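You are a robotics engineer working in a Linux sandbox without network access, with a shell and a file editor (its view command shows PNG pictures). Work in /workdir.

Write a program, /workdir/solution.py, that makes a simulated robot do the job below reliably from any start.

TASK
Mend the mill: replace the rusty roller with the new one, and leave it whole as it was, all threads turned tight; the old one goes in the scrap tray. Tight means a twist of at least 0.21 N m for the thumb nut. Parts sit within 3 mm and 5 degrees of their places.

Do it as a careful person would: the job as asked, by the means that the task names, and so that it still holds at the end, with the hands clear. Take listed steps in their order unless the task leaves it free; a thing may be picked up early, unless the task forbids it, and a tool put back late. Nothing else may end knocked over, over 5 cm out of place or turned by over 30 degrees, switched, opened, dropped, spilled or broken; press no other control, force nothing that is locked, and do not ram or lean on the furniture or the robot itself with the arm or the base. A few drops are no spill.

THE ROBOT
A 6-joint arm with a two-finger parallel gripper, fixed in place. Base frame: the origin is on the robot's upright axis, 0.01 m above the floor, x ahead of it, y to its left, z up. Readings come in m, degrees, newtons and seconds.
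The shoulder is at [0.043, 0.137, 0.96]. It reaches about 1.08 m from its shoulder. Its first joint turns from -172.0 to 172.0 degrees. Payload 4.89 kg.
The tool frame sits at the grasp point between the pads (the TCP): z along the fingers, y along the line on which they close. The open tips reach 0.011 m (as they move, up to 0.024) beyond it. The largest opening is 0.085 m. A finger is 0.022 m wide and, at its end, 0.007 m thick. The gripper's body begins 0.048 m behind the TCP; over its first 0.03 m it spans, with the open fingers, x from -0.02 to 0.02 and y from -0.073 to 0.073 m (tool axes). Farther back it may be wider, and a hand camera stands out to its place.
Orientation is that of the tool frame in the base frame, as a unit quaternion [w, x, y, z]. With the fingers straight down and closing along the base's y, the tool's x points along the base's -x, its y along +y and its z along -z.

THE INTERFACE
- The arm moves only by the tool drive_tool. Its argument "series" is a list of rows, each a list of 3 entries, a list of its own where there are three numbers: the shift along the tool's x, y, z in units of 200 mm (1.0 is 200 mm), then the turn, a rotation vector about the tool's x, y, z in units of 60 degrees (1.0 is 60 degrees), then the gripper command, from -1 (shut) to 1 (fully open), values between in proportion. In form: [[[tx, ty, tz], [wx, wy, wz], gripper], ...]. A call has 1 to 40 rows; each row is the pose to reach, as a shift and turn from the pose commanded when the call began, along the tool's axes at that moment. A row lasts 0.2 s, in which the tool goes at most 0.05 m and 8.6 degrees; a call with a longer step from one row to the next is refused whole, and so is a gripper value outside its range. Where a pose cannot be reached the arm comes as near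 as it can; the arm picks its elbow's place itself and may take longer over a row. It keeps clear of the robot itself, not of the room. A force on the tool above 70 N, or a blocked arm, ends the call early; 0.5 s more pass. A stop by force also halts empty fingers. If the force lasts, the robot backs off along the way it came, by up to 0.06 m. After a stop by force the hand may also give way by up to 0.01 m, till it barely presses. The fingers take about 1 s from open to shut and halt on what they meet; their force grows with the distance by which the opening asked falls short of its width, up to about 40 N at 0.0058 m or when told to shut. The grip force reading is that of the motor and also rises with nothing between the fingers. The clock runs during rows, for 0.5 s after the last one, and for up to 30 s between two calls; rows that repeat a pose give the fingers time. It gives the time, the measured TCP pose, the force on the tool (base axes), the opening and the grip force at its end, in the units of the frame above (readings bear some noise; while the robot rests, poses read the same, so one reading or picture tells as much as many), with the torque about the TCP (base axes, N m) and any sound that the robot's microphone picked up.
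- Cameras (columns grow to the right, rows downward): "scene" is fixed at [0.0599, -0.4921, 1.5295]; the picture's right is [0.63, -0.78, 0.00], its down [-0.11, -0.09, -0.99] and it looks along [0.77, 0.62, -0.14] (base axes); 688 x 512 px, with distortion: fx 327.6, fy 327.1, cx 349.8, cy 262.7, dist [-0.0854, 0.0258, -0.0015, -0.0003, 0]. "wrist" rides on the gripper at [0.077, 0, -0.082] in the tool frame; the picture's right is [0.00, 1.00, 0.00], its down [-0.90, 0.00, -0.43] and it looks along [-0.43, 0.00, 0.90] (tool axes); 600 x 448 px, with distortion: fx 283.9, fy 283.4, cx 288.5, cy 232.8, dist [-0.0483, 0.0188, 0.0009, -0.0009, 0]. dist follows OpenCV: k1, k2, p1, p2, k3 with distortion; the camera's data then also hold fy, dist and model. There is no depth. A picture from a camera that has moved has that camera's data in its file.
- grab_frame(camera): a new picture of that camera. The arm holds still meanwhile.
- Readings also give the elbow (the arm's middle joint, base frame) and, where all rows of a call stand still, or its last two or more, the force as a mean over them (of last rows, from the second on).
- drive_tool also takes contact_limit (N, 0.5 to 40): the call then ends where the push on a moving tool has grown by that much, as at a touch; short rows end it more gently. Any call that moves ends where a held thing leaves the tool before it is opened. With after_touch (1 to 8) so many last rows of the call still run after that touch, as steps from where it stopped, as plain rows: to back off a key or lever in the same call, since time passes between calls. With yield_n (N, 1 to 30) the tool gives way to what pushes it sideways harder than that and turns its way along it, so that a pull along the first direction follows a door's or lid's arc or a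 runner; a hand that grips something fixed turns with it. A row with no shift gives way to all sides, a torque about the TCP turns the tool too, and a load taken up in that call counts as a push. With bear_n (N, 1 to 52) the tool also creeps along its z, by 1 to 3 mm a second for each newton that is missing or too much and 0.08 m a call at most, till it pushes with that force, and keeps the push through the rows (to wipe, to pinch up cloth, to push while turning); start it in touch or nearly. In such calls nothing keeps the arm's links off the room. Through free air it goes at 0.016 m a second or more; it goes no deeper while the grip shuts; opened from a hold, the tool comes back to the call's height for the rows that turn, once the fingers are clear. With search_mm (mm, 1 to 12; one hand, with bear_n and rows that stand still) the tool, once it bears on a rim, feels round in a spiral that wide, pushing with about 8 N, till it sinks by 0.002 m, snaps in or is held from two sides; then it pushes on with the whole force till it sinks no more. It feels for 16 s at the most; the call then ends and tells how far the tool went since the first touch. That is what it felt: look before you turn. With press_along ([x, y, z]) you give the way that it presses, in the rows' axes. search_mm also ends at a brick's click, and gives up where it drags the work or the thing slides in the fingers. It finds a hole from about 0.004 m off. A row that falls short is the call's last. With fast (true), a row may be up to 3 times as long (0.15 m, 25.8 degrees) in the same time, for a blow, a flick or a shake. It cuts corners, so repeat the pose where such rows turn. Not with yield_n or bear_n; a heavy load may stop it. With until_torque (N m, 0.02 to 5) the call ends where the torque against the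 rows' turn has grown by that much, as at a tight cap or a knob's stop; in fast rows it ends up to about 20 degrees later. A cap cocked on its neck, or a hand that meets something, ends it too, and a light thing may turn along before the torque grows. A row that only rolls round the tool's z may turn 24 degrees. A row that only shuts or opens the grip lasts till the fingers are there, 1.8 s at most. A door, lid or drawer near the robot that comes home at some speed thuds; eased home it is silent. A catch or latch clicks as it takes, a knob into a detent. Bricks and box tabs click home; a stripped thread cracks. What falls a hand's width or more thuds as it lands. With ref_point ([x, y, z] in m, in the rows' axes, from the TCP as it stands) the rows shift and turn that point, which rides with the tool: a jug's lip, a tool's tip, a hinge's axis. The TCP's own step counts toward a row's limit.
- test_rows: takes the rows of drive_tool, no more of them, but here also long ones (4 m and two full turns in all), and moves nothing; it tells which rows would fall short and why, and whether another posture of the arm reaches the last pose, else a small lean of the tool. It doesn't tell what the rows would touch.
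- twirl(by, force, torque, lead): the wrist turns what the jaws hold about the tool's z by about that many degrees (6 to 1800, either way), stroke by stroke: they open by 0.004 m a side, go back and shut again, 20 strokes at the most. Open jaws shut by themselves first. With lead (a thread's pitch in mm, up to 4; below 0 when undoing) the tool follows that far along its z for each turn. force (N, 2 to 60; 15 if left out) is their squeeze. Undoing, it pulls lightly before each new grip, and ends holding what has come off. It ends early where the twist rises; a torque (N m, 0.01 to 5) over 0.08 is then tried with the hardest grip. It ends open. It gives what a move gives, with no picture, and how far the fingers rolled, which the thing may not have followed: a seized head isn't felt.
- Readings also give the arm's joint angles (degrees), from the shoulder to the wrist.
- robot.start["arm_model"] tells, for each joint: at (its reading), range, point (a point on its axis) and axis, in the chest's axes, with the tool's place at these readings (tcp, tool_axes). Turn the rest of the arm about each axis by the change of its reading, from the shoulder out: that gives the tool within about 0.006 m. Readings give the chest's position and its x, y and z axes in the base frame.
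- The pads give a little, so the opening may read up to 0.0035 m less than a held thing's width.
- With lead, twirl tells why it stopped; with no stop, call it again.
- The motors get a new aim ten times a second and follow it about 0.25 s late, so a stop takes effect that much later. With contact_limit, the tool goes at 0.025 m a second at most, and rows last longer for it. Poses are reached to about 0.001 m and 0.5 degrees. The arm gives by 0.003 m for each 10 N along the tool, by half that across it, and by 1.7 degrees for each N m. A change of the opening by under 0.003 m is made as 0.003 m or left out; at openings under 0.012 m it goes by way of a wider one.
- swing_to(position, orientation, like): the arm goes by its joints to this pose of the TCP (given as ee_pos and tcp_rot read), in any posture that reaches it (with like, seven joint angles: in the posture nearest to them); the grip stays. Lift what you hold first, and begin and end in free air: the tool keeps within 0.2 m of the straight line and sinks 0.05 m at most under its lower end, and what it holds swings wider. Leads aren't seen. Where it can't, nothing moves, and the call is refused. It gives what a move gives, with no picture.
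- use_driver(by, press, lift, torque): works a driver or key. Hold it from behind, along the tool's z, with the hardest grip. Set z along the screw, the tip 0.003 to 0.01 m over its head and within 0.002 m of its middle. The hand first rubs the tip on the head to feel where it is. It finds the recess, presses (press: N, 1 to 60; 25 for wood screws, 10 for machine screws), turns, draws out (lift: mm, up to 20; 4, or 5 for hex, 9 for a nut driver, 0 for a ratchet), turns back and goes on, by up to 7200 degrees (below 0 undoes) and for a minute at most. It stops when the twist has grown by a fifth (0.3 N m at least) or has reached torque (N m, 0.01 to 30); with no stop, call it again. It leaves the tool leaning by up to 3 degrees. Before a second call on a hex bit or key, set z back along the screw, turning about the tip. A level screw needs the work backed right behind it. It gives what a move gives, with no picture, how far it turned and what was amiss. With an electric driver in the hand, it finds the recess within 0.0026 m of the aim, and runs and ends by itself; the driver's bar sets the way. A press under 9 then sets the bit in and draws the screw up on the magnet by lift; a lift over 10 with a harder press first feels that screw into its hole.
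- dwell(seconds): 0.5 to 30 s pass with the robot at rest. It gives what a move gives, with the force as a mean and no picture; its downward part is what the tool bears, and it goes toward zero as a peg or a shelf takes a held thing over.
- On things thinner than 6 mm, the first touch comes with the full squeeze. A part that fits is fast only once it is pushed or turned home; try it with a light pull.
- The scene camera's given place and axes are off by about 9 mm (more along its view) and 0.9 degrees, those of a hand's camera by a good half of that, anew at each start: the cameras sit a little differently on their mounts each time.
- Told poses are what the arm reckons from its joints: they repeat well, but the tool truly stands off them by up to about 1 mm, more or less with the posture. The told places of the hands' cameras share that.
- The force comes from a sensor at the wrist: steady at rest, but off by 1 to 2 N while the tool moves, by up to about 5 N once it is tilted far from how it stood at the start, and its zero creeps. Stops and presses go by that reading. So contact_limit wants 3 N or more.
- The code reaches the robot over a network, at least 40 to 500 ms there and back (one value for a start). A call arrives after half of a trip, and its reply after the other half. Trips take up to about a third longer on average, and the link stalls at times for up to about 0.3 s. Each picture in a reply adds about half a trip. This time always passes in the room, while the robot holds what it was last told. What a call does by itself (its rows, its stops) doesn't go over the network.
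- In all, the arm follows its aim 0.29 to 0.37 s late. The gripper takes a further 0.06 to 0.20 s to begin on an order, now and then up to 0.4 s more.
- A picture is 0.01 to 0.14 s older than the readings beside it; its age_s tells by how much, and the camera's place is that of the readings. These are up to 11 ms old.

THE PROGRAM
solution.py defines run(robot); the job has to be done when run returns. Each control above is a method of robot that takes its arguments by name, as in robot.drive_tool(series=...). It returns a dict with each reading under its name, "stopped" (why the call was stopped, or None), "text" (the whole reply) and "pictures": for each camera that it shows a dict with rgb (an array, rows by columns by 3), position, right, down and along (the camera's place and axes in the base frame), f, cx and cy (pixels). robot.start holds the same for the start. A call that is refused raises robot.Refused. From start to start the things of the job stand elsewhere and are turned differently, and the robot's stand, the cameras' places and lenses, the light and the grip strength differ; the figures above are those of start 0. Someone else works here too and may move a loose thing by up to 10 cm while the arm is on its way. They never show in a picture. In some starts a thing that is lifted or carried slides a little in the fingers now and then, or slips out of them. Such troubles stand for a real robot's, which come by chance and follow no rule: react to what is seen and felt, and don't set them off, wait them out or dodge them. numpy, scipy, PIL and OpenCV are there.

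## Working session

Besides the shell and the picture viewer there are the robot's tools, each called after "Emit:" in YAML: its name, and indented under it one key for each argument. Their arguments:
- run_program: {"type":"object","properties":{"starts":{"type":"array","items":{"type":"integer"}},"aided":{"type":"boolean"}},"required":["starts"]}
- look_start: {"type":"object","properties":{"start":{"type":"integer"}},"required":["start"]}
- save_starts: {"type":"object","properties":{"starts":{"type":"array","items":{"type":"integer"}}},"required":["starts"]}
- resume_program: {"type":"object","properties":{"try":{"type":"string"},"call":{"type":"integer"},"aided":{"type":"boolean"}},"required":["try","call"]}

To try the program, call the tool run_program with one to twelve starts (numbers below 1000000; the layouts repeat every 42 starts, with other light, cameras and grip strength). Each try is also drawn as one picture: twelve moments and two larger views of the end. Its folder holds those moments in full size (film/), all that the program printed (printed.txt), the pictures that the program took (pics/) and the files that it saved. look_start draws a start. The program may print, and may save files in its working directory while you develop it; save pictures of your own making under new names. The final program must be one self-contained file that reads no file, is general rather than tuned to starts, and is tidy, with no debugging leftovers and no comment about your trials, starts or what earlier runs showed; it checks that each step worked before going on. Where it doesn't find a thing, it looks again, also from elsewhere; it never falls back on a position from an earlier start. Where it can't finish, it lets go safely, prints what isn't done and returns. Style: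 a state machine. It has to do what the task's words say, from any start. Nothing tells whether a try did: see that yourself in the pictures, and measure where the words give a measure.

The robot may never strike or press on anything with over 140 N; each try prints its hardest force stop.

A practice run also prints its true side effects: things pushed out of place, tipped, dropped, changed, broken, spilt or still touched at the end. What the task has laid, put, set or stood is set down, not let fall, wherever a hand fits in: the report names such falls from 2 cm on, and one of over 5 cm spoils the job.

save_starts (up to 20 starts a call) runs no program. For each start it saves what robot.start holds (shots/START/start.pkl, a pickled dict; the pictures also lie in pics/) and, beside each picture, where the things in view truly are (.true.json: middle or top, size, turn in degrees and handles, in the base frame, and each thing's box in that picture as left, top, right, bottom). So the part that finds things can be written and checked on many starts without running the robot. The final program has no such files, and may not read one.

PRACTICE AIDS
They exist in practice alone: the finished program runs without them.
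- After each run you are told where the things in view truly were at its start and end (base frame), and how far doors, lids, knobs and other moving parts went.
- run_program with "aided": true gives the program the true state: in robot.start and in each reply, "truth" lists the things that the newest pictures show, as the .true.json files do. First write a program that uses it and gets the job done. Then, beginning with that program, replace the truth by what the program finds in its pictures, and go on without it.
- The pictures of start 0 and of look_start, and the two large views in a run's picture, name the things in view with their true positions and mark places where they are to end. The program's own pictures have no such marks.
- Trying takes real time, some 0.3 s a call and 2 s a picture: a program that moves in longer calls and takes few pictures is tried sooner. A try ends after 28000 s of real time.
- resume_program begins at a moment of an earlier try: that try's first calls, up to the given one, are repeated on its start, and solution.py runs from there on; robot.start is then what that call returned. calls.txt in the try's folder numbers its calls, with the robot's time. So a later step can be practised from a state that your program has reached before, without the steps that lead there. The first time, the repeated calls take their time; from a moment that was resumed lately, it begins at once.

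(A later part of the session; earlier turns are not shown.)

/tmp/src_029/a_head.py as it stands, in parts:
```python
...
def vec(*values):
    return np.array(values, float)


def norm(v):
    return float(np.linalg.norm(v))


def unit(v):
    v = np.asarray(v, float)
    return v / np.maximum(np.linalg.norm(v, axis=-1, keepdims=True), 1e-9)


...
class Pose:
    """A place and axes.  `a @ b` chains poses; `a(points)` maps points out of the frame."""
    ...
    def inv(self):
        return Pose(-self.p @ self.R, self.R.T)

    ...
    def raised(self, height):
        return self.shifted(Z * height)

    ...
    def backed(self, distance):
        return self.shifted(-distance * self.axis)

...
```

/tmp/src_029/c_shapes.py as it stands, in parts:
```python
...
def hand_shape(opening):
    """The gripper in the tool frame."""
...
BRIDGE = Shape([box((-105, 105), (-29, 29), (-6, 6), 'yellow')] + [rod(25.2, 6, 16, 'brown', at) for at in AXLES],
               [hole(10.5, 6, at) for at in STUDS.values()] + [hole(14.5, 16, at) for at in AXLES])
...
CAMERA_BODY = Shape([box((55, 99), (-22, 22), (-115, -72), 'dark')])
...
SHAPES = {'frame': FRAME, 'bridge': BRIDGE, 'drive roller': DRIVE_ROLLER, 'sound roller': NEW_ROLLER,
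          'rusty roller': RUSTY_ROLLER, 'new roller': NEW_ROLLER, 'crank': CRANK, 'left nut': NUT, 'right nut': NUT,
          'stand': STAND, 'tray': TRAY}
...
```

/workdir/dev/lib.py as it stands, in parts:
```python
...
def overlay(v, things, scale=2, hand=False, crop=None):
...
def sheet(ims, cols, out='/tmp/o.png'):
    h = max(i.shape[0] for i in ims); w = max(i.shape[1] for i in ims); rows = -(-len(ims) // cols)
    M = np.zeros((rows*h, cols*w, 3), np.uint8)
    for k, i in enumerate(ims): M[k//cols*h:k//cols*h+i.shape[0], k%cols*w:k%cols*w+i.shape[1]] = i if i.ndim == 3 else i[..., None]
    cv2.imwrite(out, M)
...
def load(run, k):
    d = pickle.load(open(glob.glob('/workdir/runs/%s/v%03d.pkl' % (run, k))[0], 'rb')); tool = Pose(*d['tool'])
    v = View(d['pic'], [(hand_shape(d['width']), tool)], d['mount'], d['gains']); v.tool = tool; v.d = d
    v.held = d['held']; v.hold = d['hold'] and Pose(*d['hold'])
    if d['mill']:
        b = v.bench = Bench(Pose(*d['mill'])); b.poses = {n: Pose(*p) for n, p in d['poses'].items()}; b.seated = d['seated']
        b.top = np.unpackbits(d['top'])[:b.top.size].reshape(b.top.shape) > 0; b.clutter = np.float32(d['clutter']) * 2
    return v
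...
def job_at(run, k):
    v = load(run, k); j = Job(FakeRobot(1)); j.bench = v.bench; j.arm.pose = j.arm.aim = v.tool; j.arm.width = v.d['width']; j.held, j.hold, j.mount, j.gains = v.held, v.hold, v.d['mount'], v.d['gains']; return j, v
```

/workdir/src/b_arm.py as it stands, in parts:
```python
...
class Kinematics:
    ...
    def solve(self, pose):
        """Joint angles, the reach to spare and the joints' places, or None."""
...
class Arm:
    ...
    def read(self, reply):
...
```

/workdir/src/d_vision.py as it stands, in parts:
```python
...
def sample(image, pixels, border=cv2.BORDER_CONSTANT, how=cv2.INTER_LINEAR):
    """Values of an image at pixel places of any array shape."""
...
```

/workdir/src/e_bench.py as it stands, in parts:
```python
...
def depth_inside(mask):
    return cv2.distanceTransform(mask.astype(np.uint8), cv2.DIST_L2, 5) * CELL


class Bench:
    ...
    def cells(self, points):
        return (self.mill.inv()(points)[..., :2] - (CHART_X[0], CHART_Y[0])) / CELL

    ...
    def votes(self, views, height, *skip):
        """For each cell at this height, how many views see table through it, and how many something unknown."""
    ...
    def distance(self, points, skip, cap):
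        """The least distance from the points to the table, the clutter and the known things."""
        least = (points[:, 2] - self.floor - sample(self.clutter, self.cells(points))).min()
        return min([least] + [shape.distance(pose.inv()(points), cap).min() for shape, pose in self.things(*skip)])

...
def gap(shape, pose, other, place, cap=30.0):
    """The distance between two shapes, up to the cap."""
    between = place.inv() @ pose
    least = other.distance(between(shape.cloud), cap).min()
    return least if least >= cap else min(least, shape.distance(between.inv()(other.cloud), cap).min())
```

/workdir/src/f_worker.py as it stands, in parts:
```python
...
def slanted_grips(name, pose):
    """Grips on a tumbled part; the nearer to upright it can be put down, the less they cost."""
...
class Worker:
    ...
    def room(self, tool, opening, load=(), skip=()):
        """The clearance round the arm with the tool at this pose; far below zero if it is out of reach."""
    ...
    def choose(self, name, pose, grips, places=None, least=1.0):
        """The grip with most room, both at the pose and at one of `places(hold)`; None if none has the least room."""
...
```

Emit:
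run_program:
  starts: [16,17,29,30,44,45,46,47,48,49]
  aided: true

```text
start 16: the program ran to its end; ended at 2391 s after 923 calls; force stops 0; side effects: none; picture: runs/030_start16/film.png
truly, at the start (base frame, m): drive roller middle [0.18, 0.783, 0.835], turned 11.0 degrees; roller middle [0.144, 0.751, 0.825], turned -4.0 degrees; roller middle [0.362, 0.808, 0.81], turned 176.0 degrees; bridge plate middle [0.179, 0.766, 0.877], turned -4.0 degrees; bronze bush middle [0.144, 0.751, 0.882], turned -4.0 degrees; bronze bush middle [0.212, 0.747, 0.882], turned -4.0 degrees; mill crank middle [0.188, 0.743, 0.931], turned -79.0 degrees; thumb nut middle [0.091, 0.772, 0.89], turned -4.0 degrees; thumb nut middle [0.267, 0.76, 0.89], turned -4.0 degrees; rusty roller middle [0.212, 0.747, 0.825], turned -4.0 degrees; scrap tray top [0.545, 0.785, 0.746], turned 23.0 degrees
truly, at the end (base frame, m): drive roller middle [0.181, 0.783, 0.835], turned 12.0 degrees; roller middle [0.144, 0.751, 0.825], turned -4.0 degrees; roller middle [0.212, 0.747, 0.825], turned 147.0 degrees; bridge plate middle [0.179, 0.766, 0.877], turned -4.0 degrees; bronze bush middle [0.181, 0.784, 0.882], turned -3.0 degrees; bronze bush middle [0.144, 0.751, 0.882], turned -3.0 degrees; bronze bush middle [0.212, 0.747, 0.882], turned -4.0 degrees; mill crank middle [0.189, 0.744, 0.931], turned -78.0 degrees; thumb nut middle [0.091, 0.772, 0.89], turned 2.0 degrees; thumb nut middle [0.267, 0.76, 0.89], turned 85.0 degrees; rusty roller middle [0.565, 0.795, 0.771], turned -155.0 degrees; scrap tray top [0.549, 0.786, 0.746], turned 21.0 degrees
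Trouble in "take off the bridge": dropped
Trouble in "fit the new roller": dropped
Trouble in "tighten the left nut": dropped

start 17: the program ran to its end; ended at 2132 s after 783 calls; force stops 0; side effects: none; picture: runs/030_start17/film.png
truly, at the start (base frame, m): drive roller middle [0.561, 0.518, 0.837], turned -30.0 degrees; roller middle [0.513, 0.518, 0.826], turned -45.0 degrees; roller middle [0.59, 0.35, 0.811], turned 52.0 degrees; bridge plate middle [0.549, 0.506, 0.878], turned -45.0 degrees; bronze bush middle [0.561, 0.518, 0.883], turned -45.0 degrees; bronze bush middle [0.513, 0.518, 0.883], turned -45.0 degrees; bronze bush middle [0.561, 0.47, 0.883], turned -45.0 degrees; mill crank middle [0.541, 0.483, 0.932], turned -120.0 degrees; thumb nut middle [0.486, 0.568, 0.891], turned -45.0 degrees; thumb nut middle [0.612, 0.444, 0.891], turned -45.0 degrees; rusty roller middle [0.561, 0.47, 0.826], turned -45.0 degrees; scrap tray top [0.873, 0.248, 0.747], turned -72.0 degrees
truly, at the end (base frame, m): drive roller middle [0.561, 0.518, 0.837], turned -30.0 degrees; roller middle [0.513, 0.518, 0.826], turned -45.0 degrees; roller middle [0.562, 0.47, 0.826], turned 108.0 degrees; bridge plate middle [0.549, 0.506, 0.878], turned -44.0 degrees; bronze bush middle [0.561, 0.518, 0.884], turned -44.0 degrees; bronze bush middle [0.513, 0.518, 0.884], turned -44.0 degrees; bronze bush middle [0.561, 0.47, 0.883], turned -44.0 degrees; mill crank middle [0.541, 0.483, 0.932], turned -120.0 degrees; thumb nut middle [0.486, 0.568, 0.891], turned -11.0 degrees; thumb nut middle [0.612, 0.444, 0.891], turned 119.0 degrees; rusty roller middle [0.856, 0.249, 0.772], turned 110.0 degrees; scrap tray top [0.873,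 0.248, 0.747], turned -72.0 degrees
Trouble in "take off the crank": dropped
Trouble in "draw the rusty roller": dropped
Trouble in "put on the crank": dropped

start 29: the program ran to its end; ended at 2190 s after 781 calls; force stops 0; side effects: none; picture: runs/030_start29/film.png
truly, at the start (base frame, m): drive roller middle [0.623, 0.547, 0.829], turned -23.0 degrees; roller middle [0.575, 0.541, 0.818], turned -38.0 degrees; roller middle [0.815, 0.51, 0.803], turned 165.0 degrees; bridge plate middle [0.612, 0.533, 0.87], turned -38.0 degrees; bronze bush middle [0.575, 0.541, 0.875], turned -38.0 degrees; bronze bush middle [0.629, 0.499, 0.875], turned -38.0 degrees; mill crank middle [0.607, 0.509, 0.924], turned -113.0 degrees; thumb nut middle [0.543, 0.587, 0.883], turned -38.0 degrees; thumb nut middle [0.682, 0.479, 0.883], turned -38.0 degrees; rusty roller middle [0.629, 0.499, 0.818], turned -38.0 degrees; scrap tray top [0.9, 0.383, 0.739], turned -30.0 degrees
truly, at the end (base frame, m): drive roller middle [0.623, 0.547, 0.829], turned -23.0 degrees; roller middle [0.575, 0.541, 0.818], turned -38.0 degrees; roller middle [0.815, 0.51, 0.803], turned 165.0 degrees; bridge plate middle [0.613, 0.533, 0.87], turned -38.0 degrees; bronze bush middle [0.622, 0.546, 0.876], turned -38.0 degrees; bronze bush middle [0.575, 0.541, 0.875], turned -38.0 degrees; bronze bush middle [0.629, 0.499, 0.875], turned -38.0 degrees; mill crank middle [0.607, 0.509, 0.924], turned -113.0 degrees; thumb nut middle [0.543, 0.587, 0.883], turned 26.0 degrees; thumb nut middle [0.682, 0.479, 0.883], turned 155.0 degrees; rusty roller middle [0.629, 0.499, 0.818], turned -38.0 degrees; scrap tray top [0.9, 0.383, 0.739], turned -30.0 degrees
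Trouble in "take off the bridge": dropped
Trouble in "put on the bridge": dropped
Trouble in "tighten the right nut": the hand has no room at the right nut

start 30: the program ran to its end; ended at 1114 s after 296 calls; force stops 0; side effects: none; picture: runs/030_start30/film.png
truly, at the start (base frame, m): drive roller middle [0.083, 0.707, 0.837], turned 9.0 degrees; roller middle [0.046, 0.676, 0.826], turned -6.0 degrees; roller middle [0.259, 0.759, 0.811], turned -170.0 degrees; bridge plate middle [0.081, 0.69, 0.878], turned -6.0 degrees; bronze bush middle [0.083, 0.707, 0.883], turned -6.0 degrees; bronze bush middle [0.046, 0.676, 0.883], turned -6.0 degrees; bronze bush middle [0.113, 0.669, 0.883], turned -6.0 degrees; mill crank middle [0.089, 0.666, 0.932], turned -81.0 degrees; thumb nut middle [-0.006, 0.699, 0.891], turned -6.0 degrees; thumb nut middle [0.169, 0.681, 0.891], turned -6.0 degrees; rusty roller middle [0.113, 0.669, 0.826], turned -6.0 degrees; scrap tray top [0.461, 0.716, 0.747], turned -11.0 degrees
truly, at the end (base frame, m): drive roller middle [0.083, 0.707, 0.837], turned 9.0 degrees; roller middle [0.046, 0.676, 0.826], turned -6.0 degrees; roller middle [0.259, 0.759, 0.811], turned -170.0 degrees; bridge plate middle [0.101, 0.858, 0.76], turned 10.0 degrees; bronze bush middle [0.104, 0.842, 0.754], turned 9.0 degrees; bronze bush middle [0.065, 0.869, 0.754], turned 7.0 degrees; bronze bush middle [0.132, 0.88, 0.754], turned 10.0 degrees; mill crank middle [0.121, 0.813, 0.773], turned -176.0 degrees; thumb nut middle [-0.09, 0.779, 0.75], turned 148.0 degrees; thumb nut middle [0.349, 0.733, 0.75], turned 96.0 degrees; rusty roller middle [0.113, 0.669, 0.826], turned -6.0 degrees; scrap tray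 top [0.461, 0.716, 0.747], turned -11.0 degrees
Trouble in "take off the bridge": dropped
Trouble in "take off the bridge": the hand has no room at the bridge
Trouble in "put on the bridge": the hand has no room at the bridge
Trouble in "put on the bridge": the hand has no room at the bridge
Trouble in "put on the bridge": the hand has no room at the bridge
Trouble in "put on the bridge": the hand has no room at the bridge
Not done: put on the bridge; tighten the left nut; tighten the right nut; seat the bushes; put on the crank; withdraw

start 44: the program ran to its end; ended at 1693 s after 612 calls; force stops 0; side effects: none; picture: runs/030_start44/film.png
truly, at the start (base frame, m): drive roller middle [0.161, 0.717, 0.839], turned 8.0 degrees; roller middle [0.123, 0.687, 0.828], turned -7.0 degrees; roller middle [0.288, 0.577, 0.813], turned -81.0 degrees; bridge plate middle [0.159, 0.7, 0.88], turned -7.0 degrees; bronze bush middle [0.123, 0.687, 0.885], turned -7.0 degrees; bronze bush middle [0.191, 0.68, 0.885], turned -7.0 degrees; mill crank middle [0.167, 0.677, 0.934], turned -82.0 degrees; thumb nut middle [0.072, 0.711, 0.893], turned -7.0 degrees; thumb nut middle [0.247, 0.69, 0.893], turned -7.0 degrees; rusty roller middle [0.191, 0.68, 0.828], turned -7.0 degrees; scrap tray top [0.525, 0.628, 0.749], turned 4.0 degrees; scrap tray middle [0.525, 0.628, 0.76], turned 4.0 degrees
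truly, at the end (base frame, m): 
Trouble in "take off the bridge": dropped
Trouble in "tighten the right nut": dropped
Trouble in "tighten the right nut": the hand has no room at the right nut
Trouble in "tighten the right nut": the hand has no room at the right nut
Trouble in "tighten the right nut": the hand has no room at the right nut
Not done: tighten the right nut; seat the bushes; put on the crank; check the tray; withdraw

start 45: the program ran to its end; ended at 2267 s after 899 calls; force stops 2, the hardest at 75 N; side effects: none; picture: runs/030_start45/film.png
truly, at the start (base frame, m): drive roller middle [0.188, 0.732, 0.84], turned 9.0 degrees; roller middle [0.15, 0.702, 0.829], turned -6.0 degrees; roller middle [0.344, 0.631, 0.814], turned 159.0 degrees; bridge plate middle [0.186, 0.715, 0.881], turned -6.0 degrees; bronze bush middle [0.188, 0.732, 0.886], turned -6.0 degrees; bronze bush middle [0.15, 0.702, 0.886], turned -6.0 degrees; bronze bush middle [0.218, 0.695, 0.886], turned -6.0 degrees; mill crank middle [0.194, 0.692, 0.935], turned -81.0 degrees; thumb nut middle [0.098, 0.725, 0.894], turned -6.0 degrees; thumb nut middle [0.273, 0.706, 0.894], turned -6.0 degrees; rusty roller middle [0.218, 0.695, 0.829], turned -6.0 degrees; scrap tray top [0.533, 0.662, 0.75], turned 20.0 degrees
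truly, at the end (base frame, m): drive roller middle [0.188, 0.732, 0.84], turned 9.0 degrees; roller middle [0.15, 0.702, 0.829], turned -6.0 degrees; roller middle [0.217, 0.695, 0.829], turned -6.0 degrees; bridge plate middle [0.186, 0.716, 0.881], turned -6.0 degrees; bronze bush middle [0.188, 0.733, 0.886], turned -6.0 degrees; bronze bush middle [0.15, 0.703, 0.886], turned -6.0 degrees; bronze bush middle [0.218, 0.695, 0.886], turned -6.0 degrees; mill crank middle [0.28, 0.837, 0.759], turned 15.0 degrees; thumb nut middle [0.098, 0.725, 0.894], turned -12.0 degrees; thumb nut middle [0.273, 0.706, 0.894], turned 5.0 degrees; rusty roller middle [0.506, 0.666, 0.775], turned -153.0 degrees; scrap tray top [0.533, 0.662, 0.75], turned 20.0 degrees
Trouble in "fit the new roller": dropped
Trouble in "tighten the left nut": dropped
Trouble in "put on the crank": dropped
Trouble in "put on the crank": a move ended early: stopped in row 1: the force on the tool passed its limit at 73 N (the readings are from after the stop); the commanded pose is now the measured one
Trouble in "put on the crank": a move ended early: stopped in row 1: the force on the tool passed its limit at 75 N (the readings are from after the stop); the commanded pose is now the measured one
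Trouble in "put on the crank": a move ended early: stopped in row 1: the arm was blocked (hand on something outside); the commanded pose is now the measured one
Not done: put on the crank; check the tray; withdraw

start 46: the program ran to its end; ended at 1916 s after 785 calls; force stops 0; side effects: none; picture: runs/030_start46/film.png
truly, at the start (base frame, m): roller middle [0.63, -0.093, 0.829], turned -86.0 degrees; roller middle [0.568, -0.323, 0.814], turned -87.0 degrees; bridge plate middle [0.649, -0.126, 0.881], turned -86.0 degrees; bronze bush middle [0.666, -0.125, 0.886], turned -86.0 degrees; bronze bush middle [0.63, -0.093, 0.886], turned -86.0 degrees; bronze bush middle [0.635, -0.161, 0.886], turned -86.0 degrees; mill crank middle [0.627, -0.138, 0.935], turned -161.0 degrees; thumb nut middle [0.643, -0.038, 0.894], turned -86.0 degrees; thumb nut middle [0.655, -0.214, 0.894], turned -86.0 degrees; rusty roller middle [0.635, -0.161, 0.829], turned -86.0 degrees; scrap tray top [0.757, -0.485, 0.75], turned -65.0 degrees
truly, at the end (base frame, m): drive roller middle [0.666, -0.125, 0.84], turned -71.0 degrees; roller middle [0.63, -0.093, 0.829], turned -86.0 degrees; roller middle [0.635, -0.161, 0.829], turned -56.0 degrees; bridge plate middle [0.649, -0.126, 0.881], turned -86.0 degrees; bronze bush middle [0.666, -0.125, 0.886], turned -86.0 degrees; bronze bush middle [0.63, -0.093, 0.886], turned -86.0 degrees; bronze bush middle [0.635, -0.161, 0.886], turned -86.0 degrees; mill crank middle [0.628, -0.138, 0.935], turned -161.0 degrees; thumb nut middle [0.643, -0.038, 0.894], turned 146.0 degrees; thumb nut middle [0.655, -0.214, 0.894], turned -74.0 degrees; rusty roller middle [0.736, -0.47, 0.774],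 turned -69.0 degrees; scrap tray top [0.757, -0.485, 0.75], turned -65.0 degrees
Trouble in "undo the left nut": dropped
Trouble in "draw the rusty roller": dropped
Trouble in "put on the bridge": dropped

start 47: the program ran to its end; ended at 2184 s after 713 calls; force stops 0; side effects: none; picture: runs/030_start47/film.png
truly, at the start (base frame, m): drive roller middle [0.23, 0.754, 0.84], turned 10.0 degrees; roller middle [0.194, 0.723, 0.829], turned -5.0 degrees; roller middle [0.422, 0.782, 0.814], turned -46.0 degrees; bridge plate middle [0.229, 0.737, 0.881], turned -5.0 degrees; bronze bush middle [0.23, 0.754, 0.886], turned -5.0 degrees; bronze bush middle [0.194, 0.723, 0.886], turned -5.0 degrees; bronze bush middle [0.261, 0.717, 0.886], turned -5.0 degrees; mill crank middle [0.238, 0.714, 0.935], turned -80.0 degrees; thumb nut middle [0.141, 0.744, 0.894], turned -5.0 degrees; thumb nut middle [0.317, 0.729, 0.894], turned -5.0 degrees; rusty roller middle [0.261, 0.717, 0.829], turned -5.0 degrees; scrap tray top [0.614, 0.76, 0.75], turned 9.0 degrees
truly, at the end (base frame, m): drive roller middle [0.23, 0.754, 0.84], turned 10.0 degrees; roller middle [0.194, 0.723, 0.829], turned -5.0 degrees; roller middle [0.262, 0.717, 0.829], turned 55.0 degrees; bridge plate middle [0.229, 0.737, 0.881], turned -5.0 degrees; bronze bush middle [0.23, 0.754, 0.886], turned -5.0 degrees; bronze bush middle [0.194, 0.723, 0.886], turned -5.0 degrees; bronze bush middle [0.261, 0.717, 0.887], turned -5.0 degrees; mill crank middle [0.26, 1.039, 0.759], turned 158.0 degrees; thumb nut middle [0.102, 0.778, 0.753], turned -8.0 degrees; thumb nut middle [0.281, 0.862, 0.753], turned -119.0 degrees; rusty roller middle [0.613, 0.761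, 0.775], turned -168.0 degrees; scrap tray top [0.614, 0.76, 0.75], turned 9.0 degrees
Trouble in "take off the crank": dropped
Trouble in "undo the left nut": dropped
Trouble in "undo the left nut": the hand has no room at the left nut
Trouble in "undo the right nut": dropped
Trouble in "tighten the left nut": the hand has no room at the left nut
Trouble in "tighten the left nut": the hand has no room at the left nut
Trouble in "tighten the left nut": the hand has no room at the left nut
Trouble in "tighten the left nut": the hand has no room at the left nut
Not done: tighten the left nut; tighten the right nut; seat the bushes; put on the crank; check the tray; withdraw

start 48: the program ran to its end; ended at 1828 s after 721 calls; force stops 0; side effects: none; picture: runs/030_start48/film.png
truly, at the start (base frame, m): drive roller middle [0.196, 0.8, 0.84], turned 8.0 degrees; roller middle [0.158, 0.77, 0.829], turned -7.0 degrees; roller middle [0.454, 0.866, 0.814], turned -22.0 degrees; bridge plate middle [0.194, 0.783, 0.881], turned -7.0 degrees; bronze bush middle [0.158, 0.77, 0.886], turned -7.0 degrees; bronze bush middle [0.226, 0.762, 0.886], turned -7.0 degrees; mill crank middle [0.202, 0.759, 0.935], turned -82.0 degrees; thumb nut middle [0.106, 0.793, 0.894], turned -7.0 degrees; thumb nut middle [0.281, 0.773, 0.894], turned -7.0 degrees; rusty roller middle [0.226, 0.762, 0.829], turned -7.0 degrees; scrap tray top [0.565, 0.686, 0.75], turned 8.0 degrees
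truly, at the end (base frame, m): drive roller middle [0.196, 0.8, 0.84], turned 8.0 degrees; roller middle [0.158, 0.77, 0.829], turned -6.0 degrees; roller middle [0.226, 0.762, 0.829], turned 54.0 degrees; bridge plate middle [0.194, 0.783, 0.881], turned -6.0 degrees; bronze bush middle [0.196, 0.8, 0.886], turned -7.0 degrees; bronze bush middle [0.158, 0.77, 0.886], turned -6.0 degrees; bronze bush middle [0.226, 0.762, 0.886], turned -6.0 degrees; mill crank middle [0.202, 0.759, 0.935], turned -82.0 degrees; thumb nut middle [0.106, 0.793, 0.894], turned -65.0 degrees; thumb nut middle [0.281, 0.773, 0.894], turned 35.0 degrees; rusty roller middle [0.571, 0.692, 0.774], turned -169.0 degrees; scrap tray top [0.565, 0.686, 0.75], turned 8.0 degrees
Trouble in "draw the rusty roller": dropped
Trouble in "put on the bridge": dropped

start 49: the program ran to its end; ended at 1985 s after 586 calls; force stops 0; side effects: mill crank on the floor; picture: runs/030_start49/film.png
truly, at the start (base frame, m): drive roller middle [0.553, 0.526, 0.831], turned -24.0 degrees; roller middle [0.505, 0.521, 0.82], turned -39.0 degrees; roller middle [0.658, 0.535, 0.805], turned 45.0 degrees; bridge plate middle [0.543, 0.513, 0.873], turned -39.0 degrees; bronze bush middle [0.553, 0.526, 0.878], turned -39.0 degrees; bronze bush middle [0.505, 0.521, 0.878], turned -39.0 degrees; bronze bush middle [0.558, 0.478, 0.878], turned -39.0 degrees; mill crank middle [0.537, 0.488, 0.926], turned -114.0 degrees; thumb nut middle [0.474, 0.568, 0.886], turned -39.0 degrees; thumb nut middle [0.611, 0.457, 0.886], turned -39.0 degrees; rusty roller middle [0.558, 0.478, 0.82], turned -39.0 degrees; scrap tray top [0.847, 0.298, 0.742], turned -28.0 degrees
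truly, at the end (base frame, m): drive roller middle [0.553, 0.526, 0.831], turned -24.0 degrees; roller middle [0.505, 0.521, 0.82], turned -39.0 degrees; roller middle [0.658, 0.535, 0.805], turned 45.0 degrees; bridge plate middle [0.574, 0.68, 0.744], turned -39.0 degrees; bronze bush middle [0.585, 0.693, 0.749], turned -39.0 degrees; bronze bush middle [0.537, 0.688, 0.749], turned -39.0 degrees; bronze bush middle [0.59, 0.645, 0.749], turned -39.0 degrees; mill crank middle [0.377, -0.361, 0.01], turned 80.0 degrees; thumb nut middle [0.446, 0.68, 0.745], turned 101.0 degrees; thumb nut middle [0.726, 0.454, 0.745], turned 99.0 degrees; rusty roller middle [0.849, 0.301, 0.766], turned 144.0 degrees; scrap tray top [0.863, 0.29, 0.742], turned -28.0 degrees
Trouble in "take off the crank": dropped
Trouble in "take off the crank": the crank is not to be seen
Trouble in "scrap the rusty roller": dropped
Trouble in "gather the parts": the crank is not to be seen
Trouble in "gather the parts": the crank is not to be seen
Trouble in "gather the parts": the crank is not to be seen
Trouble in "gather the parts": there is no place to look from
Not done: gather the parts; fit the new roller; put on the bridge; tighten the left nut; tighten the right nut; seat the bushes; put on the crank; check the tray; withdraw
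```

```bash
cd /workdir; W=150 ./lg '030_start45' '.' | sed -n '/DROP crank/,$p' | grep -v "choose.*None" | head -40; for s in 44 47 49 30; do W=130 ./lg "030_start$s" 'DROP|TRUE|find|!!' | awk '!s[$3$4$5$6$7$8]++' | head -14; done
```

```text
771 p134 DROP crank [-0. 112. 55.9] y-75.0 t2.6
772 p134 ** ['heard: thud']
773 p134 !! Slipped('dropped')
773 p134 > recover .
774 p134 TRUE crank (array([66.4, 226.4, -121.8]), 89)
781 p136 find crank [2] -> ([86.6 278.1 -122.8] y-66.9 t89.9 0.84) (5s cpu)
781 p136 find crank [2] [22] -> ([172. -1.5 -111.4] y-6.1 t18.1 0.48) (29s cpu)
787 p138 find crank [4] [1] -> ([87. 278. -123.4] y-67.2 t90.0 0.84) (6s cpu)
787 p138 == put on the crank
793 p140 merit crank 2 [87.2 277.4 -122.4] y-67.7 t90.6 0.88
797 p141 all_as_known . [264.7 890.3 772.6] -> True 
799 p142 merit crank 1 [87.7 277.3 -121.3] y-67.4 t90.6 1.00
799 p142 unmoved crank . -> True 
811 p143 sight crank False shift [0.2 -0.2 -0.7] turn [0.2 -0.5 0.3] merit 0.83 w25.5
812 p143 route crank [87 277 -98] [87 277 -56] [29 151 -56] [29 151 -68]
816 p144 all_as_known . [279.7 835.7 759.3] -> True 
818 p145 sight crank True shift [0. 0. 0.] turn [0. 0. 0.] merit 0.97 w25.5
825 p145 touch [123.7 123.7 -107.5] y112.3 t0.7 short 7.1 F [-0.8 0.2 2.8]
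835 p147 find crank [2] -> ([29.1 152.4 -124.6] y21.9 t87.5 1.01) (9s cpu)
842 p149 find crank [4] [1] -> ([29. 152.5 -122.9] y22.1 t90.0 1.12) (7s cpu)
848 p151 merit crank 2 [28.9 152.5 -122.7] y22.0 t90.2 1.28
856 p151 ** ['stopped in row 1: the force on the tool passed its limit at 73 N (the readings are from af']
856 p151 !! Trouble('a move ended early: stopped in row 1: the force on the tool passed its limit at 73 N (the readings are from after the stop); the 
856 p151 > recover .
859 p151 == put on the crank
867 p153 merit crank 2 [29.4 152.6 -123.6] y21.9 t90.2 1.27
875 p153 ** ['stopped in row 1: the force on the tool passed its limit at 75 N (the readings are from af']
875 p153 !! Trouble('a move ended early: stopped in row 1: the force on the tool passed its limit at 75 N (the readings are from after the stop); the 
875 p153 > recover .
878 p153 == put on the crank
886 p155 merit crank 2 [28.9 152.5 -123.] y22.1 t90.4 1.28
893 p155 ** ['stopped in row 1: the arm was blocked (hand on something outside); the commanded pose is n']
893 p155 !! Trouble('a move ended early: stopped in row 1: the arm was blocked (hand on something outside); the commanded pose is now the measured one
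893 p155 > recover .
899 p155 end cpu 174 mem 248
# 030_start44
0 p0 == find the mill
40 p14 == find the loose things
40 p14 find tray [11] -> ([371.7 -31.6 -135.3] y10.1 t0.0 1.05) (10s cpu)
40 p14 find stand [11] -> ([225.2 -30.4 -135.3] y89.8 t0.0 1.07) 
40 p14 find new roller [11] -> ([142. -108.3 -135.3] y15.2 t0.0 1.16) 
152 p24 DROP bridge [-99.7 -44. 50.8] y-16.1 t0.1
154 p24 !! Slipped('dropped')
155 p24 TRUE bridge (array([-151.8, -103. , -118.6]), 180)
161 p26 find bridge [2] -> ([-151.5 -103.6 -119.3] y-34.4 t0.0 1.18) (27s cpu)
166 p28 find bridge [4] [1] -> ([-151.5 -103.4 -119.3] y-34.4 t0.0 1.23) (10s cpu)
214 p37 find bridge [2] -> ([142. 125.3 -30.3] y-85.7 t90.0 0.92) (15s cpu)
219 p39 find bridge [4] [1] -> ([141.6 125.1 -30.3] y-43.6 t90.0 0.91) (8s cpu)
268 p48 find bridge [2] -> ([-265.7 -16.3 -129.3] y104.6 t0.0 1.06) (22s cpu)
# 030_start47
0 p0 == find the mill
42 p13 == find the loose things
42 p13 find tray [11] -> ([380.9 54.2 -135.3] y13.4 t0.0 1.04) (10s cpu)
42 p13 find stand [11] -> ([225.5 -30.3 -135.3] y-0.1 t0.0 1.08) (2s cpu)
42 p13 find new roller [11] -> ([188.7 61.4 -135.3] y19.2 t0.0 0.69) (17s cpu)
61 p14 DROP crank [26.8 142.8 49.] y-164.7 t16.0
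63 p14 !! Slipped('dropped')
64 p14 TRUE crank (array([5.4, 303.6, -122.6]), 89)
71 p16 find crank [2] -> ([54.9 328.6 -122.2] y162.0 t88.4 0.63) (11s cpu)
71 p16 find crank [2] [20] -> ([8.5 -81.3 2.6] y99.8 t29.0 0.93) (36s cpu)
76 p18 find crank [4] [1] -> ([8.6 -85.9 -102.] y179.8 t85.5 0.26) (8s cpu)
82 p20 find crank [6] -> ([55. 327.7 -123.6] y161.2 t90.9 0.77) (21s cpu)
82 p20 find crank [6] [20] -> ([-101.6 234. -132.4] y-112.7 t15.5 0.32) (58s cpu)
# 030_start49
0 p0 == find the mill
36 p12 == find the loose things
36 p12 find tray [11] -> ([371.9 22.6 -135.3] y-169.5 t0.0 1.17) (10s cpu)
36 p12 find stand [11] -> ([225.2 -30.6 -135.3] y90.0 t0.0 1.13) 
36 p12 find new roller [11] -> ([76. 90.4 -135.3] y53.8 t0.0 0.76) (18s cpu)
49 p13 DROP crank [0.2 16.6 42.2] y-74.9 t3.0
51 p13 !! Slipped('dropped')
52 p13 TRUE crank (array([418.8, -784. , -863.]), 89)
66 p17 find crank [2] -> (None 0.00) 
66 p17 find crank [2] [22] -> ([274.4 10.4 -99.7] y-174.4 t91.2 0.42) (40s cpu)
72 p19 find crank [4] [1] -> ([289.7 -101.9 -72.1] y94.2 t87.0 0.29) (7s cpu)
78 p21 find crank [6] -> (None 0.00) 
78 p21 find crank [6] [22] -> ([3. -83.6 -94.7] y-179.3 t91.2 0.40) (60s cpu)
# 030_start30
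0 p0 == find the mill
36 p12 == find the loose things
36 p12 find tray [11] -> ([374.7 64. -135.3] y175.1 t0.0 1.00) (10s cpu)
36 p12 find stand [11] -> ([225. -30.5 -135.3] y-0.1 t0.0 1.05) 
36 p12 find new roller [11] -> ([169.8 88. -135.3] y15.7 t0.0 0.59) (17s cpu)
39 p13 find new roller [12] -> ([169.8 88. -135.3] y15.7 t0.0 0.59) (15s cpu)
42 p14 find new roller [13] -> ([170. 87.7 -133.4] y-74.1 t0.4 0.81) (15s cpu)
157 p24 DROP bridge [-62.8 -32.6 51.1] y-5.9 t0.2
159 p24 !! Slipped('dropped')
160 p24 TRUE bridge (array([-90. , -135.8, -118.1]), 178)
166 p26 find bridge [2] -> ([-90.9 -135.2 -119.3] y-27.8 t0.0 1.14) (28s cpu)
172 p28 find bridge [4] [1] -> ([-89.9 -135.6 -119.3] y-27.9 t0.0 1.12) (9s cpu)
233 p41 find bridge [2] -> ([2.2 169.7 -119.3] y15.5 t0.0 1.18) (40s cpu)
```

```bash
cd /workdir && sed -n '848,857p' runs/030_start45/calls.txt | cut -c1-260; grep -n "p151" runs/030_start45/log.txt | head -4 | cut -c1-200; ls runs/030_start45/film | head -20; cat > /tmp/v.py <<'E'
exec(open('/workdir/dev/lib.py').read())
ims = []
for run, k in (('030_start45', 151), ('030_start44', None), ('030_start47', None), ('030_start30', None)):
    k = k or int(sorted(glob.glob('/workdir/runs/%s/v*.pkl' % run))[-1][-7:-4])
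    v = load(run, k); b = v.bench; ims.append(overlay(v, [(SHAPES[n], p) for n, p in b.poses.items() if n not in b.seated], 1))
    print(run, k, {n: (b.mill.inv()(p.p).round(), round(p.tilt)) for n, p in b.poses.items() if n not in b.seated})
sheet(ims, 2)
E
python /tmp/v.py
```

```text
848 2178.9 s grab_frame
849 2181.1 s drive_tool
850 2182.8 s drive_tool
851 2186.1 s drive_tool
852 2188.3 s drive_tool
853 2189.2 s drive_tool
854 2190.2 s drive_tool
855 2191.2 s drive_tool
856 2192.2 s drive_tool
857 2194.0 s drive_tool
368: 848 2179s p151  merit crank 2 [  28.9  152.5 -122.7] y22.0 t90.2 1.28
369: 848 2179s p151  choose crank [  28.9  152.5 -122.7] y22.0 t90.2 . None -> grip(h-90 l50 o42)  
370: 856 2192s p151  ** ['stopped in row 1: the force on the tool passed its limit at 73 N (the readings are from af']
371: 856 2192s p151  !! Trouble('a move ended early: stopped in row 1: the force on the tool passed its limit at 73 N (the readings are from after the stop); the commanded pose is now the measured one
00_0s.png
01_44s.png
02_67s.png
03_118s.png
04_234s.png
05_404s.png
06_718s.png
07_892s.png
08_1219s.png
09_1746s.png
10_1952s.png
11_2267s.png
030_start45 151 {'tray': (array([ 351.,  -15., -135.]), 0), 'stand': (array([ 225.,  -30., -135.]), 0), 'rusty roller': (array([ 356.,  -70., -112.]), 85), 'crank': (array([  29.,  153., -123.]), 90)}
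030_start44 112 {'tray': (array([ 373.,  -30., -135.]), 0), 'stand': (array([ 225.,  -30., -135.]), 0), 'crank': (array([  46.,  143., -132.]), 16), 'rusty roller': (array([ 386.,  -97., -114.]), 85), 'right nut': (array([   8.,  320., -128.]), 180)}
030_start47 160 {'tray': (array([ 382.,   57., -135.]), 0), 'stand': (array([ 225.,  -30., -135.]), 0), 'crank': (array([  55.,  328., -123.]), 91), 'left nut': (array([-130.,   30., -128.]), 180), 'right nut': (array([  40.,  130., -127.]), 0), 'rusty roller': (array([ 365.,  120., -112.]), 85)}
030_start30 61 {'tray': (array([ 375.,   64., -135.]), 0), 'stand': (array([ 225.,  -30., -135.]), 0), 'new roller': (array([ 169.,   87., -135.]), 0), 'crank': (array([  47.,  142., -133.]), 16), 'left nut': (array([-180.,   70., -128.]), 0), 'right nut': (array([ 261.,   70., -128.]), 0), 'bridge': (array([   2.,  170., -119.]), 180)}
```

View /tmp/o.png

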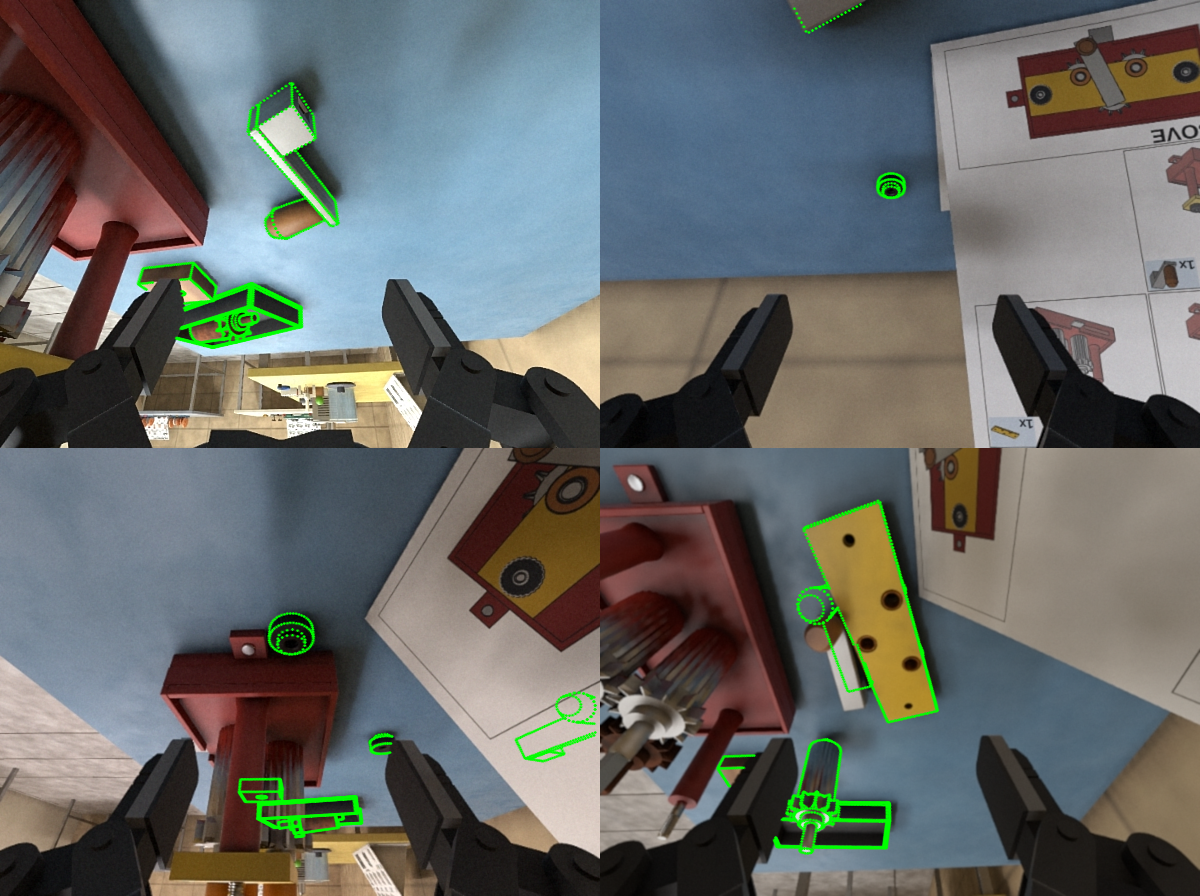

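```bash
cd /workdir && cat > solution.py <<'E'
import cv2, numpy as np
def run(robot):
    s = robot.start; print(s['ee_pos'], s['tcp_rot'], s['contact_force'], s['torque'], s['joint angles'])
    ims = [robot.grab_frame(camera=c)['pictures'][c]['rgb'][:448, :, ::-1] for c in ('scene', 'wrist')]
    cv2.imwrite('both.png', np.hstack(ims))
E
```

```text
(no output)
```

Emit:
resume_program:
  try: "030_start45"
  call: 853

```text
start 45: the program ran to its end; ended at 2190 s after 2 calls; force stops 0; side effects: mill bridge is still touched; picture: runs/031_start45/film.png
truly, at the start (base frame, m): drive roller middle [0.188, 0.732, 0.84], turned 9.0 degrees; roller middle [0.15, 0.702, 0.829], turned -6.0 degrees; roller middle [0.344, 0.631, 0.814], turned 159.0 degrees; bridge plate middle [0.186, 0.715, 0.881], turned -6.0 degrees; bronze bush middle [0.188, 0.732, 0.886], turned -6.0 degrees; bronze bush middle [0.15, 0.702, 0.886], turned -6.0 degrees; bronze bush middle [0.218, 0.695, 0.886], turned -6.0 degrees; mill crank middle [0.194, 0.692, 0.935], turned -81.0 degrees; thumb nut middle [0.098, 0.725, 0.894], turned -6.0 degrees; thumb nut middle [0.273, 0.706, 0.894], turned -6.0 degrees; rusty roller middle [0.218, 0.695, 0.829], turned -6.0 degrees; scrap tray top [0.533, 0.662, 0.75], turned 20.0 degrees
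truly, at the end (base frame, m): drive roller middle [0.188, 0.732, 0.84], turned 9.0 degrees; roller middle [0.15, 0.702, 0.829], turned -6.0 degrees; roller middle [0.217, 0.695, 0.829], turned -6.0 degrees; bridge plate middle [0.186, 0.716, 0.881], turned -6.0 degrees; bronze bush middle [0.188, 0.733, 0.886], turned -6.0 degrees; bronze bush middle [0.15, 0.703, 0.886], turned -6.0 degrees; bronze bush middle [0.218, 0.695, 0.886], turned -6.0 degrees; mill crank middle [0.28, 0.837, 0.759], turned 15.0 degrees; thumb nut middle [0.098, 0.725, 0.894], turned -12.0 degrees; rusty roller middle [0.506, 0.666, 0.775], turned -153.0 degrees; scrap tray top [0.533, 0.662, 0.75], turned 20.0 degrees; scrap tray middle [0.533, 0.662, 0.761], turned 20.0 degrees; leaflet middle [0.016, 1.103, 0.879], turned 5.0 degrees
[0.3322, 0.7897, 0.8536] [-0.271, 0.576, 0.746, 0.197] [2.3, 12.8, 42.7] [-2.92, 1.93, -0.38] [53.1, 47.4, 0.0, 82.3, 155.7, 59.7, 135.6]
```

```bash
cd /workdir && cat > /tmp/v.py <<'E'
exec(open('/workdir/dev/lib.py').read())
j, v = job_at('030_start45', 151); b = j.bench; b.inland = depth_inside(b.top); a = j.arm
tool = Pose([332.2, 789.7, 853.6], Rotation.from_quat([0.576, 0.746, 0.197, -0.271]).as_matrix())
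print(b.mill.inv()(tool.p), (b.mill.inv() @ tool).R, j.room(tool, 42))
F, M = vec(2.3, 12.8, 42.7), vec(-2.92, 1.93, -0.38) * 1000
p0 = np.cross(F, M) / (F @ F)
for t in range(0, 80, 10):
    p = tool.p + p0 + t * unit(F); print(b.mill.inv()(p), tool.inv()(p), BRIDGE.distance(b.mill.inv()(p[None]))[0])
print('hand', gap(hand_shape(42), tool, BRIDGE, b.mill), 'cam', gap(CAMERA_BODY, tool, BRIDGE, b.mill, 80), b.mill.inv()(a.kin.solve(tool)['chain']))
g = j.choose('crank', b.poses['crank'], slanted_grips); t = b.poses['crank'] @ g.pose; print(b.mill.inv()(t.backed(45).p))
E
python /tmp/v.py
```

```text
[137.3   90.14 -27.22] [[-0.27  0.93 -0.24]
 [ 0.73  0.37  0.58]
 [ 0.63 -0.02 -0.78]] 1.6092414855957031
[100.72  23.49  -6.23] [-25.18 -58.79 -46.16] 0.2318897247314453
[100.91  26.4    3.33] [-17.08 -57.72 -51.93] -2.5988826751708984
[101.1   29.31  12.9 ] [ -8.99 -56.66 -57.7 ] 6.900421142578125
[101.29  32.22  22.47] [ -0.89 -55.59 -63.48] 16.466575622558594
[101.48  35.12  32.03] [  7.2  -54.53 -69.25] 26.032730102539062
[101.67  38.03  41.6 ] [ 15.3  -53.46 -75.03] 35.5988883972168
[101.87  40.94  51.17] [ 23.39 -52.39 -80.8 ] 40.0
[102.06  43.84  60.73] [ 31.48 -51.33 -86.57] 40.0
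hand 1.6092414855957031 cam 57 [[ 113.47 -455.77  367.65]
 [ 266.22 -196.25  116.73]
 [ 150.73 -128.27  116.73]
 [ 196.34  -50.8   160.54]]
[137.03  89.41 -71.51]
```

View /workdir/runs/031_start45/both.png

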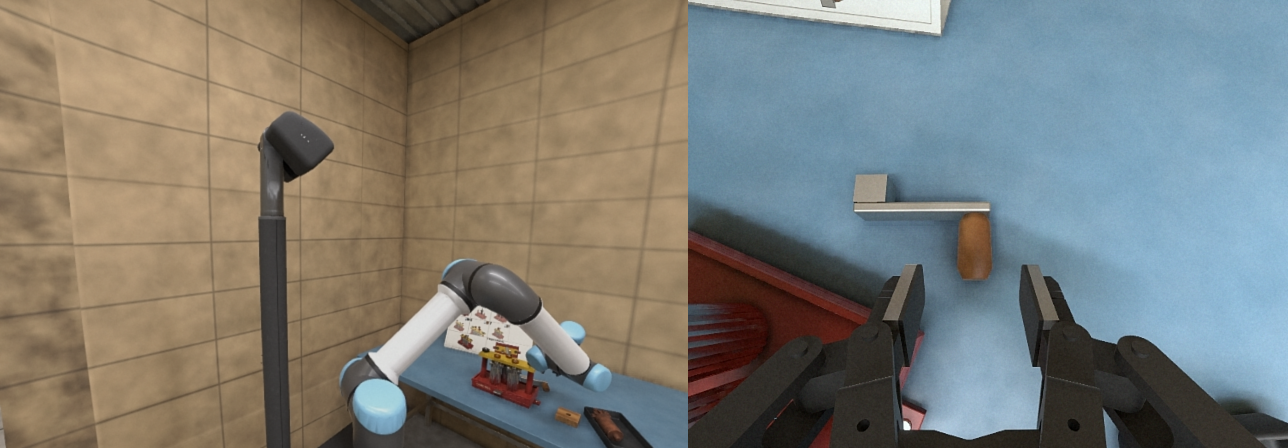

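```bash
cd /workdir; grep -h "slipped out" runs/0[12]*/printed.txt | sort | uniq -c; cat > /tmp/v.py <<'E'
exec(open('/workdir/dev/lib.py').read())
j, v = job_at('030_start44', 112); b = j.bench; b.inland = depth_inside(b.top); a = j.arm; name = 'right nut'; pose = b.poses[name]
print(norm((pose.p - a.kin.origin)[:2]), sample(b.clutter, b.cells(pose.p[None])))
def rooms(g):
    tool = pose @ g.pose
    return [round(float(j.room(c, g.opening, skip=(name,))), 1) for c in (tool, tool.backed(45), tool.raised(35))]
for g in sorted(slanted_grips(name, pose), key=lambda g: -min(rooms(g)))[:3]: print(g.opening, g.cost, rooms(g))
bare, taken = b.votes([load('030_start44', k) for k in (109, 110, 111, 112)], 0)
im = np.dstack([b.top * 120, np.minimum(bare * 60, 255), b.clutter * 0.8]).astype(np.uint8); cv2.circle(im, tuple(int(x) for x in b.cells(pose.p)), 3, (255, 255, 255))
cv2.imwrite('/tmp/o.png', cv2.resize(im[::-1], None, fx=2.5, fy=2.5))
E
python /tmp/v.py;  W=150 ./lg '030_start30' '.' | sed -n '/^172/,/^24[0-9]/p' | grep -v "choose.*None" | grep -v "^[0-9]* p[0-9]* choose.*t90" | head -24
```

```text
      2 Trouble in "draw the rusty roller": it slipped out of the fingers
      1 Trouble in "fit the new roller": it slipped out of the fingers
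      2 Trouble in "put on the crank": it slipped out of the fingers
      2 Trouble in "take off the bridge": it slipped out of the fingers
      3 Trouble in "take off the crank": it slipped out of the fingers
      1 Trouble in "undo the right nut": it slipped out of the fingers
      1 fit the new roller: it slipped out of the fingers
      1 take off the crank: it slipped out of the fingers
1026.6248250591843 [0.]
45.2 29.00000005602644 [-23.6, -25.7, -21.3]
45.2 28.66666672269311 [-9.6, -38.6, -9.6]
45.2 47.000000056918246 [-99.0, -99.0, -99.0]
172 p28 find bridge [4] [1] -> ([-89.9 -135.6 -119.3] y-27.9 t0.0 1.12) (9s cpu)
172 p28 == take off the bridge
172 p28 choose bridge [-89.9 -135.6 -119.3] y-27.9 t0.0 . -> grip(h-0 l50 o74) 
178 p30 merit bridge 2 [-88.7 -136.4 -119.3] y-28.3 t0.0 1.12
183 p31 all_as_known . [-14.6 559.1 765.1] -> True 
185 p32 merit bridge 1 [-88.8 -136. -119.3] y-27.6 t0.0 1.28
185 p32 unmoved bridge . -> True 
195 p33 sight bridge False shift [0.5 0.4 0.1] turn [-0.1 -0.4 -0.6] merit 1.08 w58.1
196 p33 route bridge [-89 -136 -94] [-89 -136 24] [-133 -117 24] [-159 95 23] [-125 129 23] [-125 129 23]
201 p34 unmoved new roller . -> False 
201 p34 merit crank 1 [46.6 142.2 -132.] y-165.0 t16.0 0.00
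201 p34 unmoved crank . -> False 
201 p34 route bridge [-125 129 23] [-125 129 132] [64 205 132] [64 205 132]
204 p35 route bridge [64 205 132] [64 205 132] [147 -69 132] [147 -69 132]
206 p36 merit new roller 2 [168.9 86.9 -135.3] y-75.3 t0.0 0.84
206 p36 route bridge [147 -69 132] [147 -69 132] [154 19 132] [-112 176 132] [-185 126 132] [-185 126 120]
211 p37 route bridge [-185 126 120] [-185 126 120] [155 229 120] [155 229 120]
213 p38 merit crank 2 [47.2 142.4 -132.7] y-165.2 t15.7 0.89
213 p38 all_as_known . [-24.8 831.5 847.8] -> True 
213 p38 route bridge [155 229 120] [155 229 120] [-125 129 120] [-125 129 -4]
216 p39 sight bridge True shift [0.2 -0.3 0.6] turn [-0.2 -0.4 -0.2] merit 0.85 w58.1
223 p39 touch [-130.7 126.8 -20.] y-163.5 t39.9 short 9.8 F [1.8 -1.4 -3.1]
225 p39 ** ['heard: thud']
233 p41 find bridge [2] -> ([2.2 169.7 -119.3] y15.5 t0.0 1.18) (40s cpu)
```

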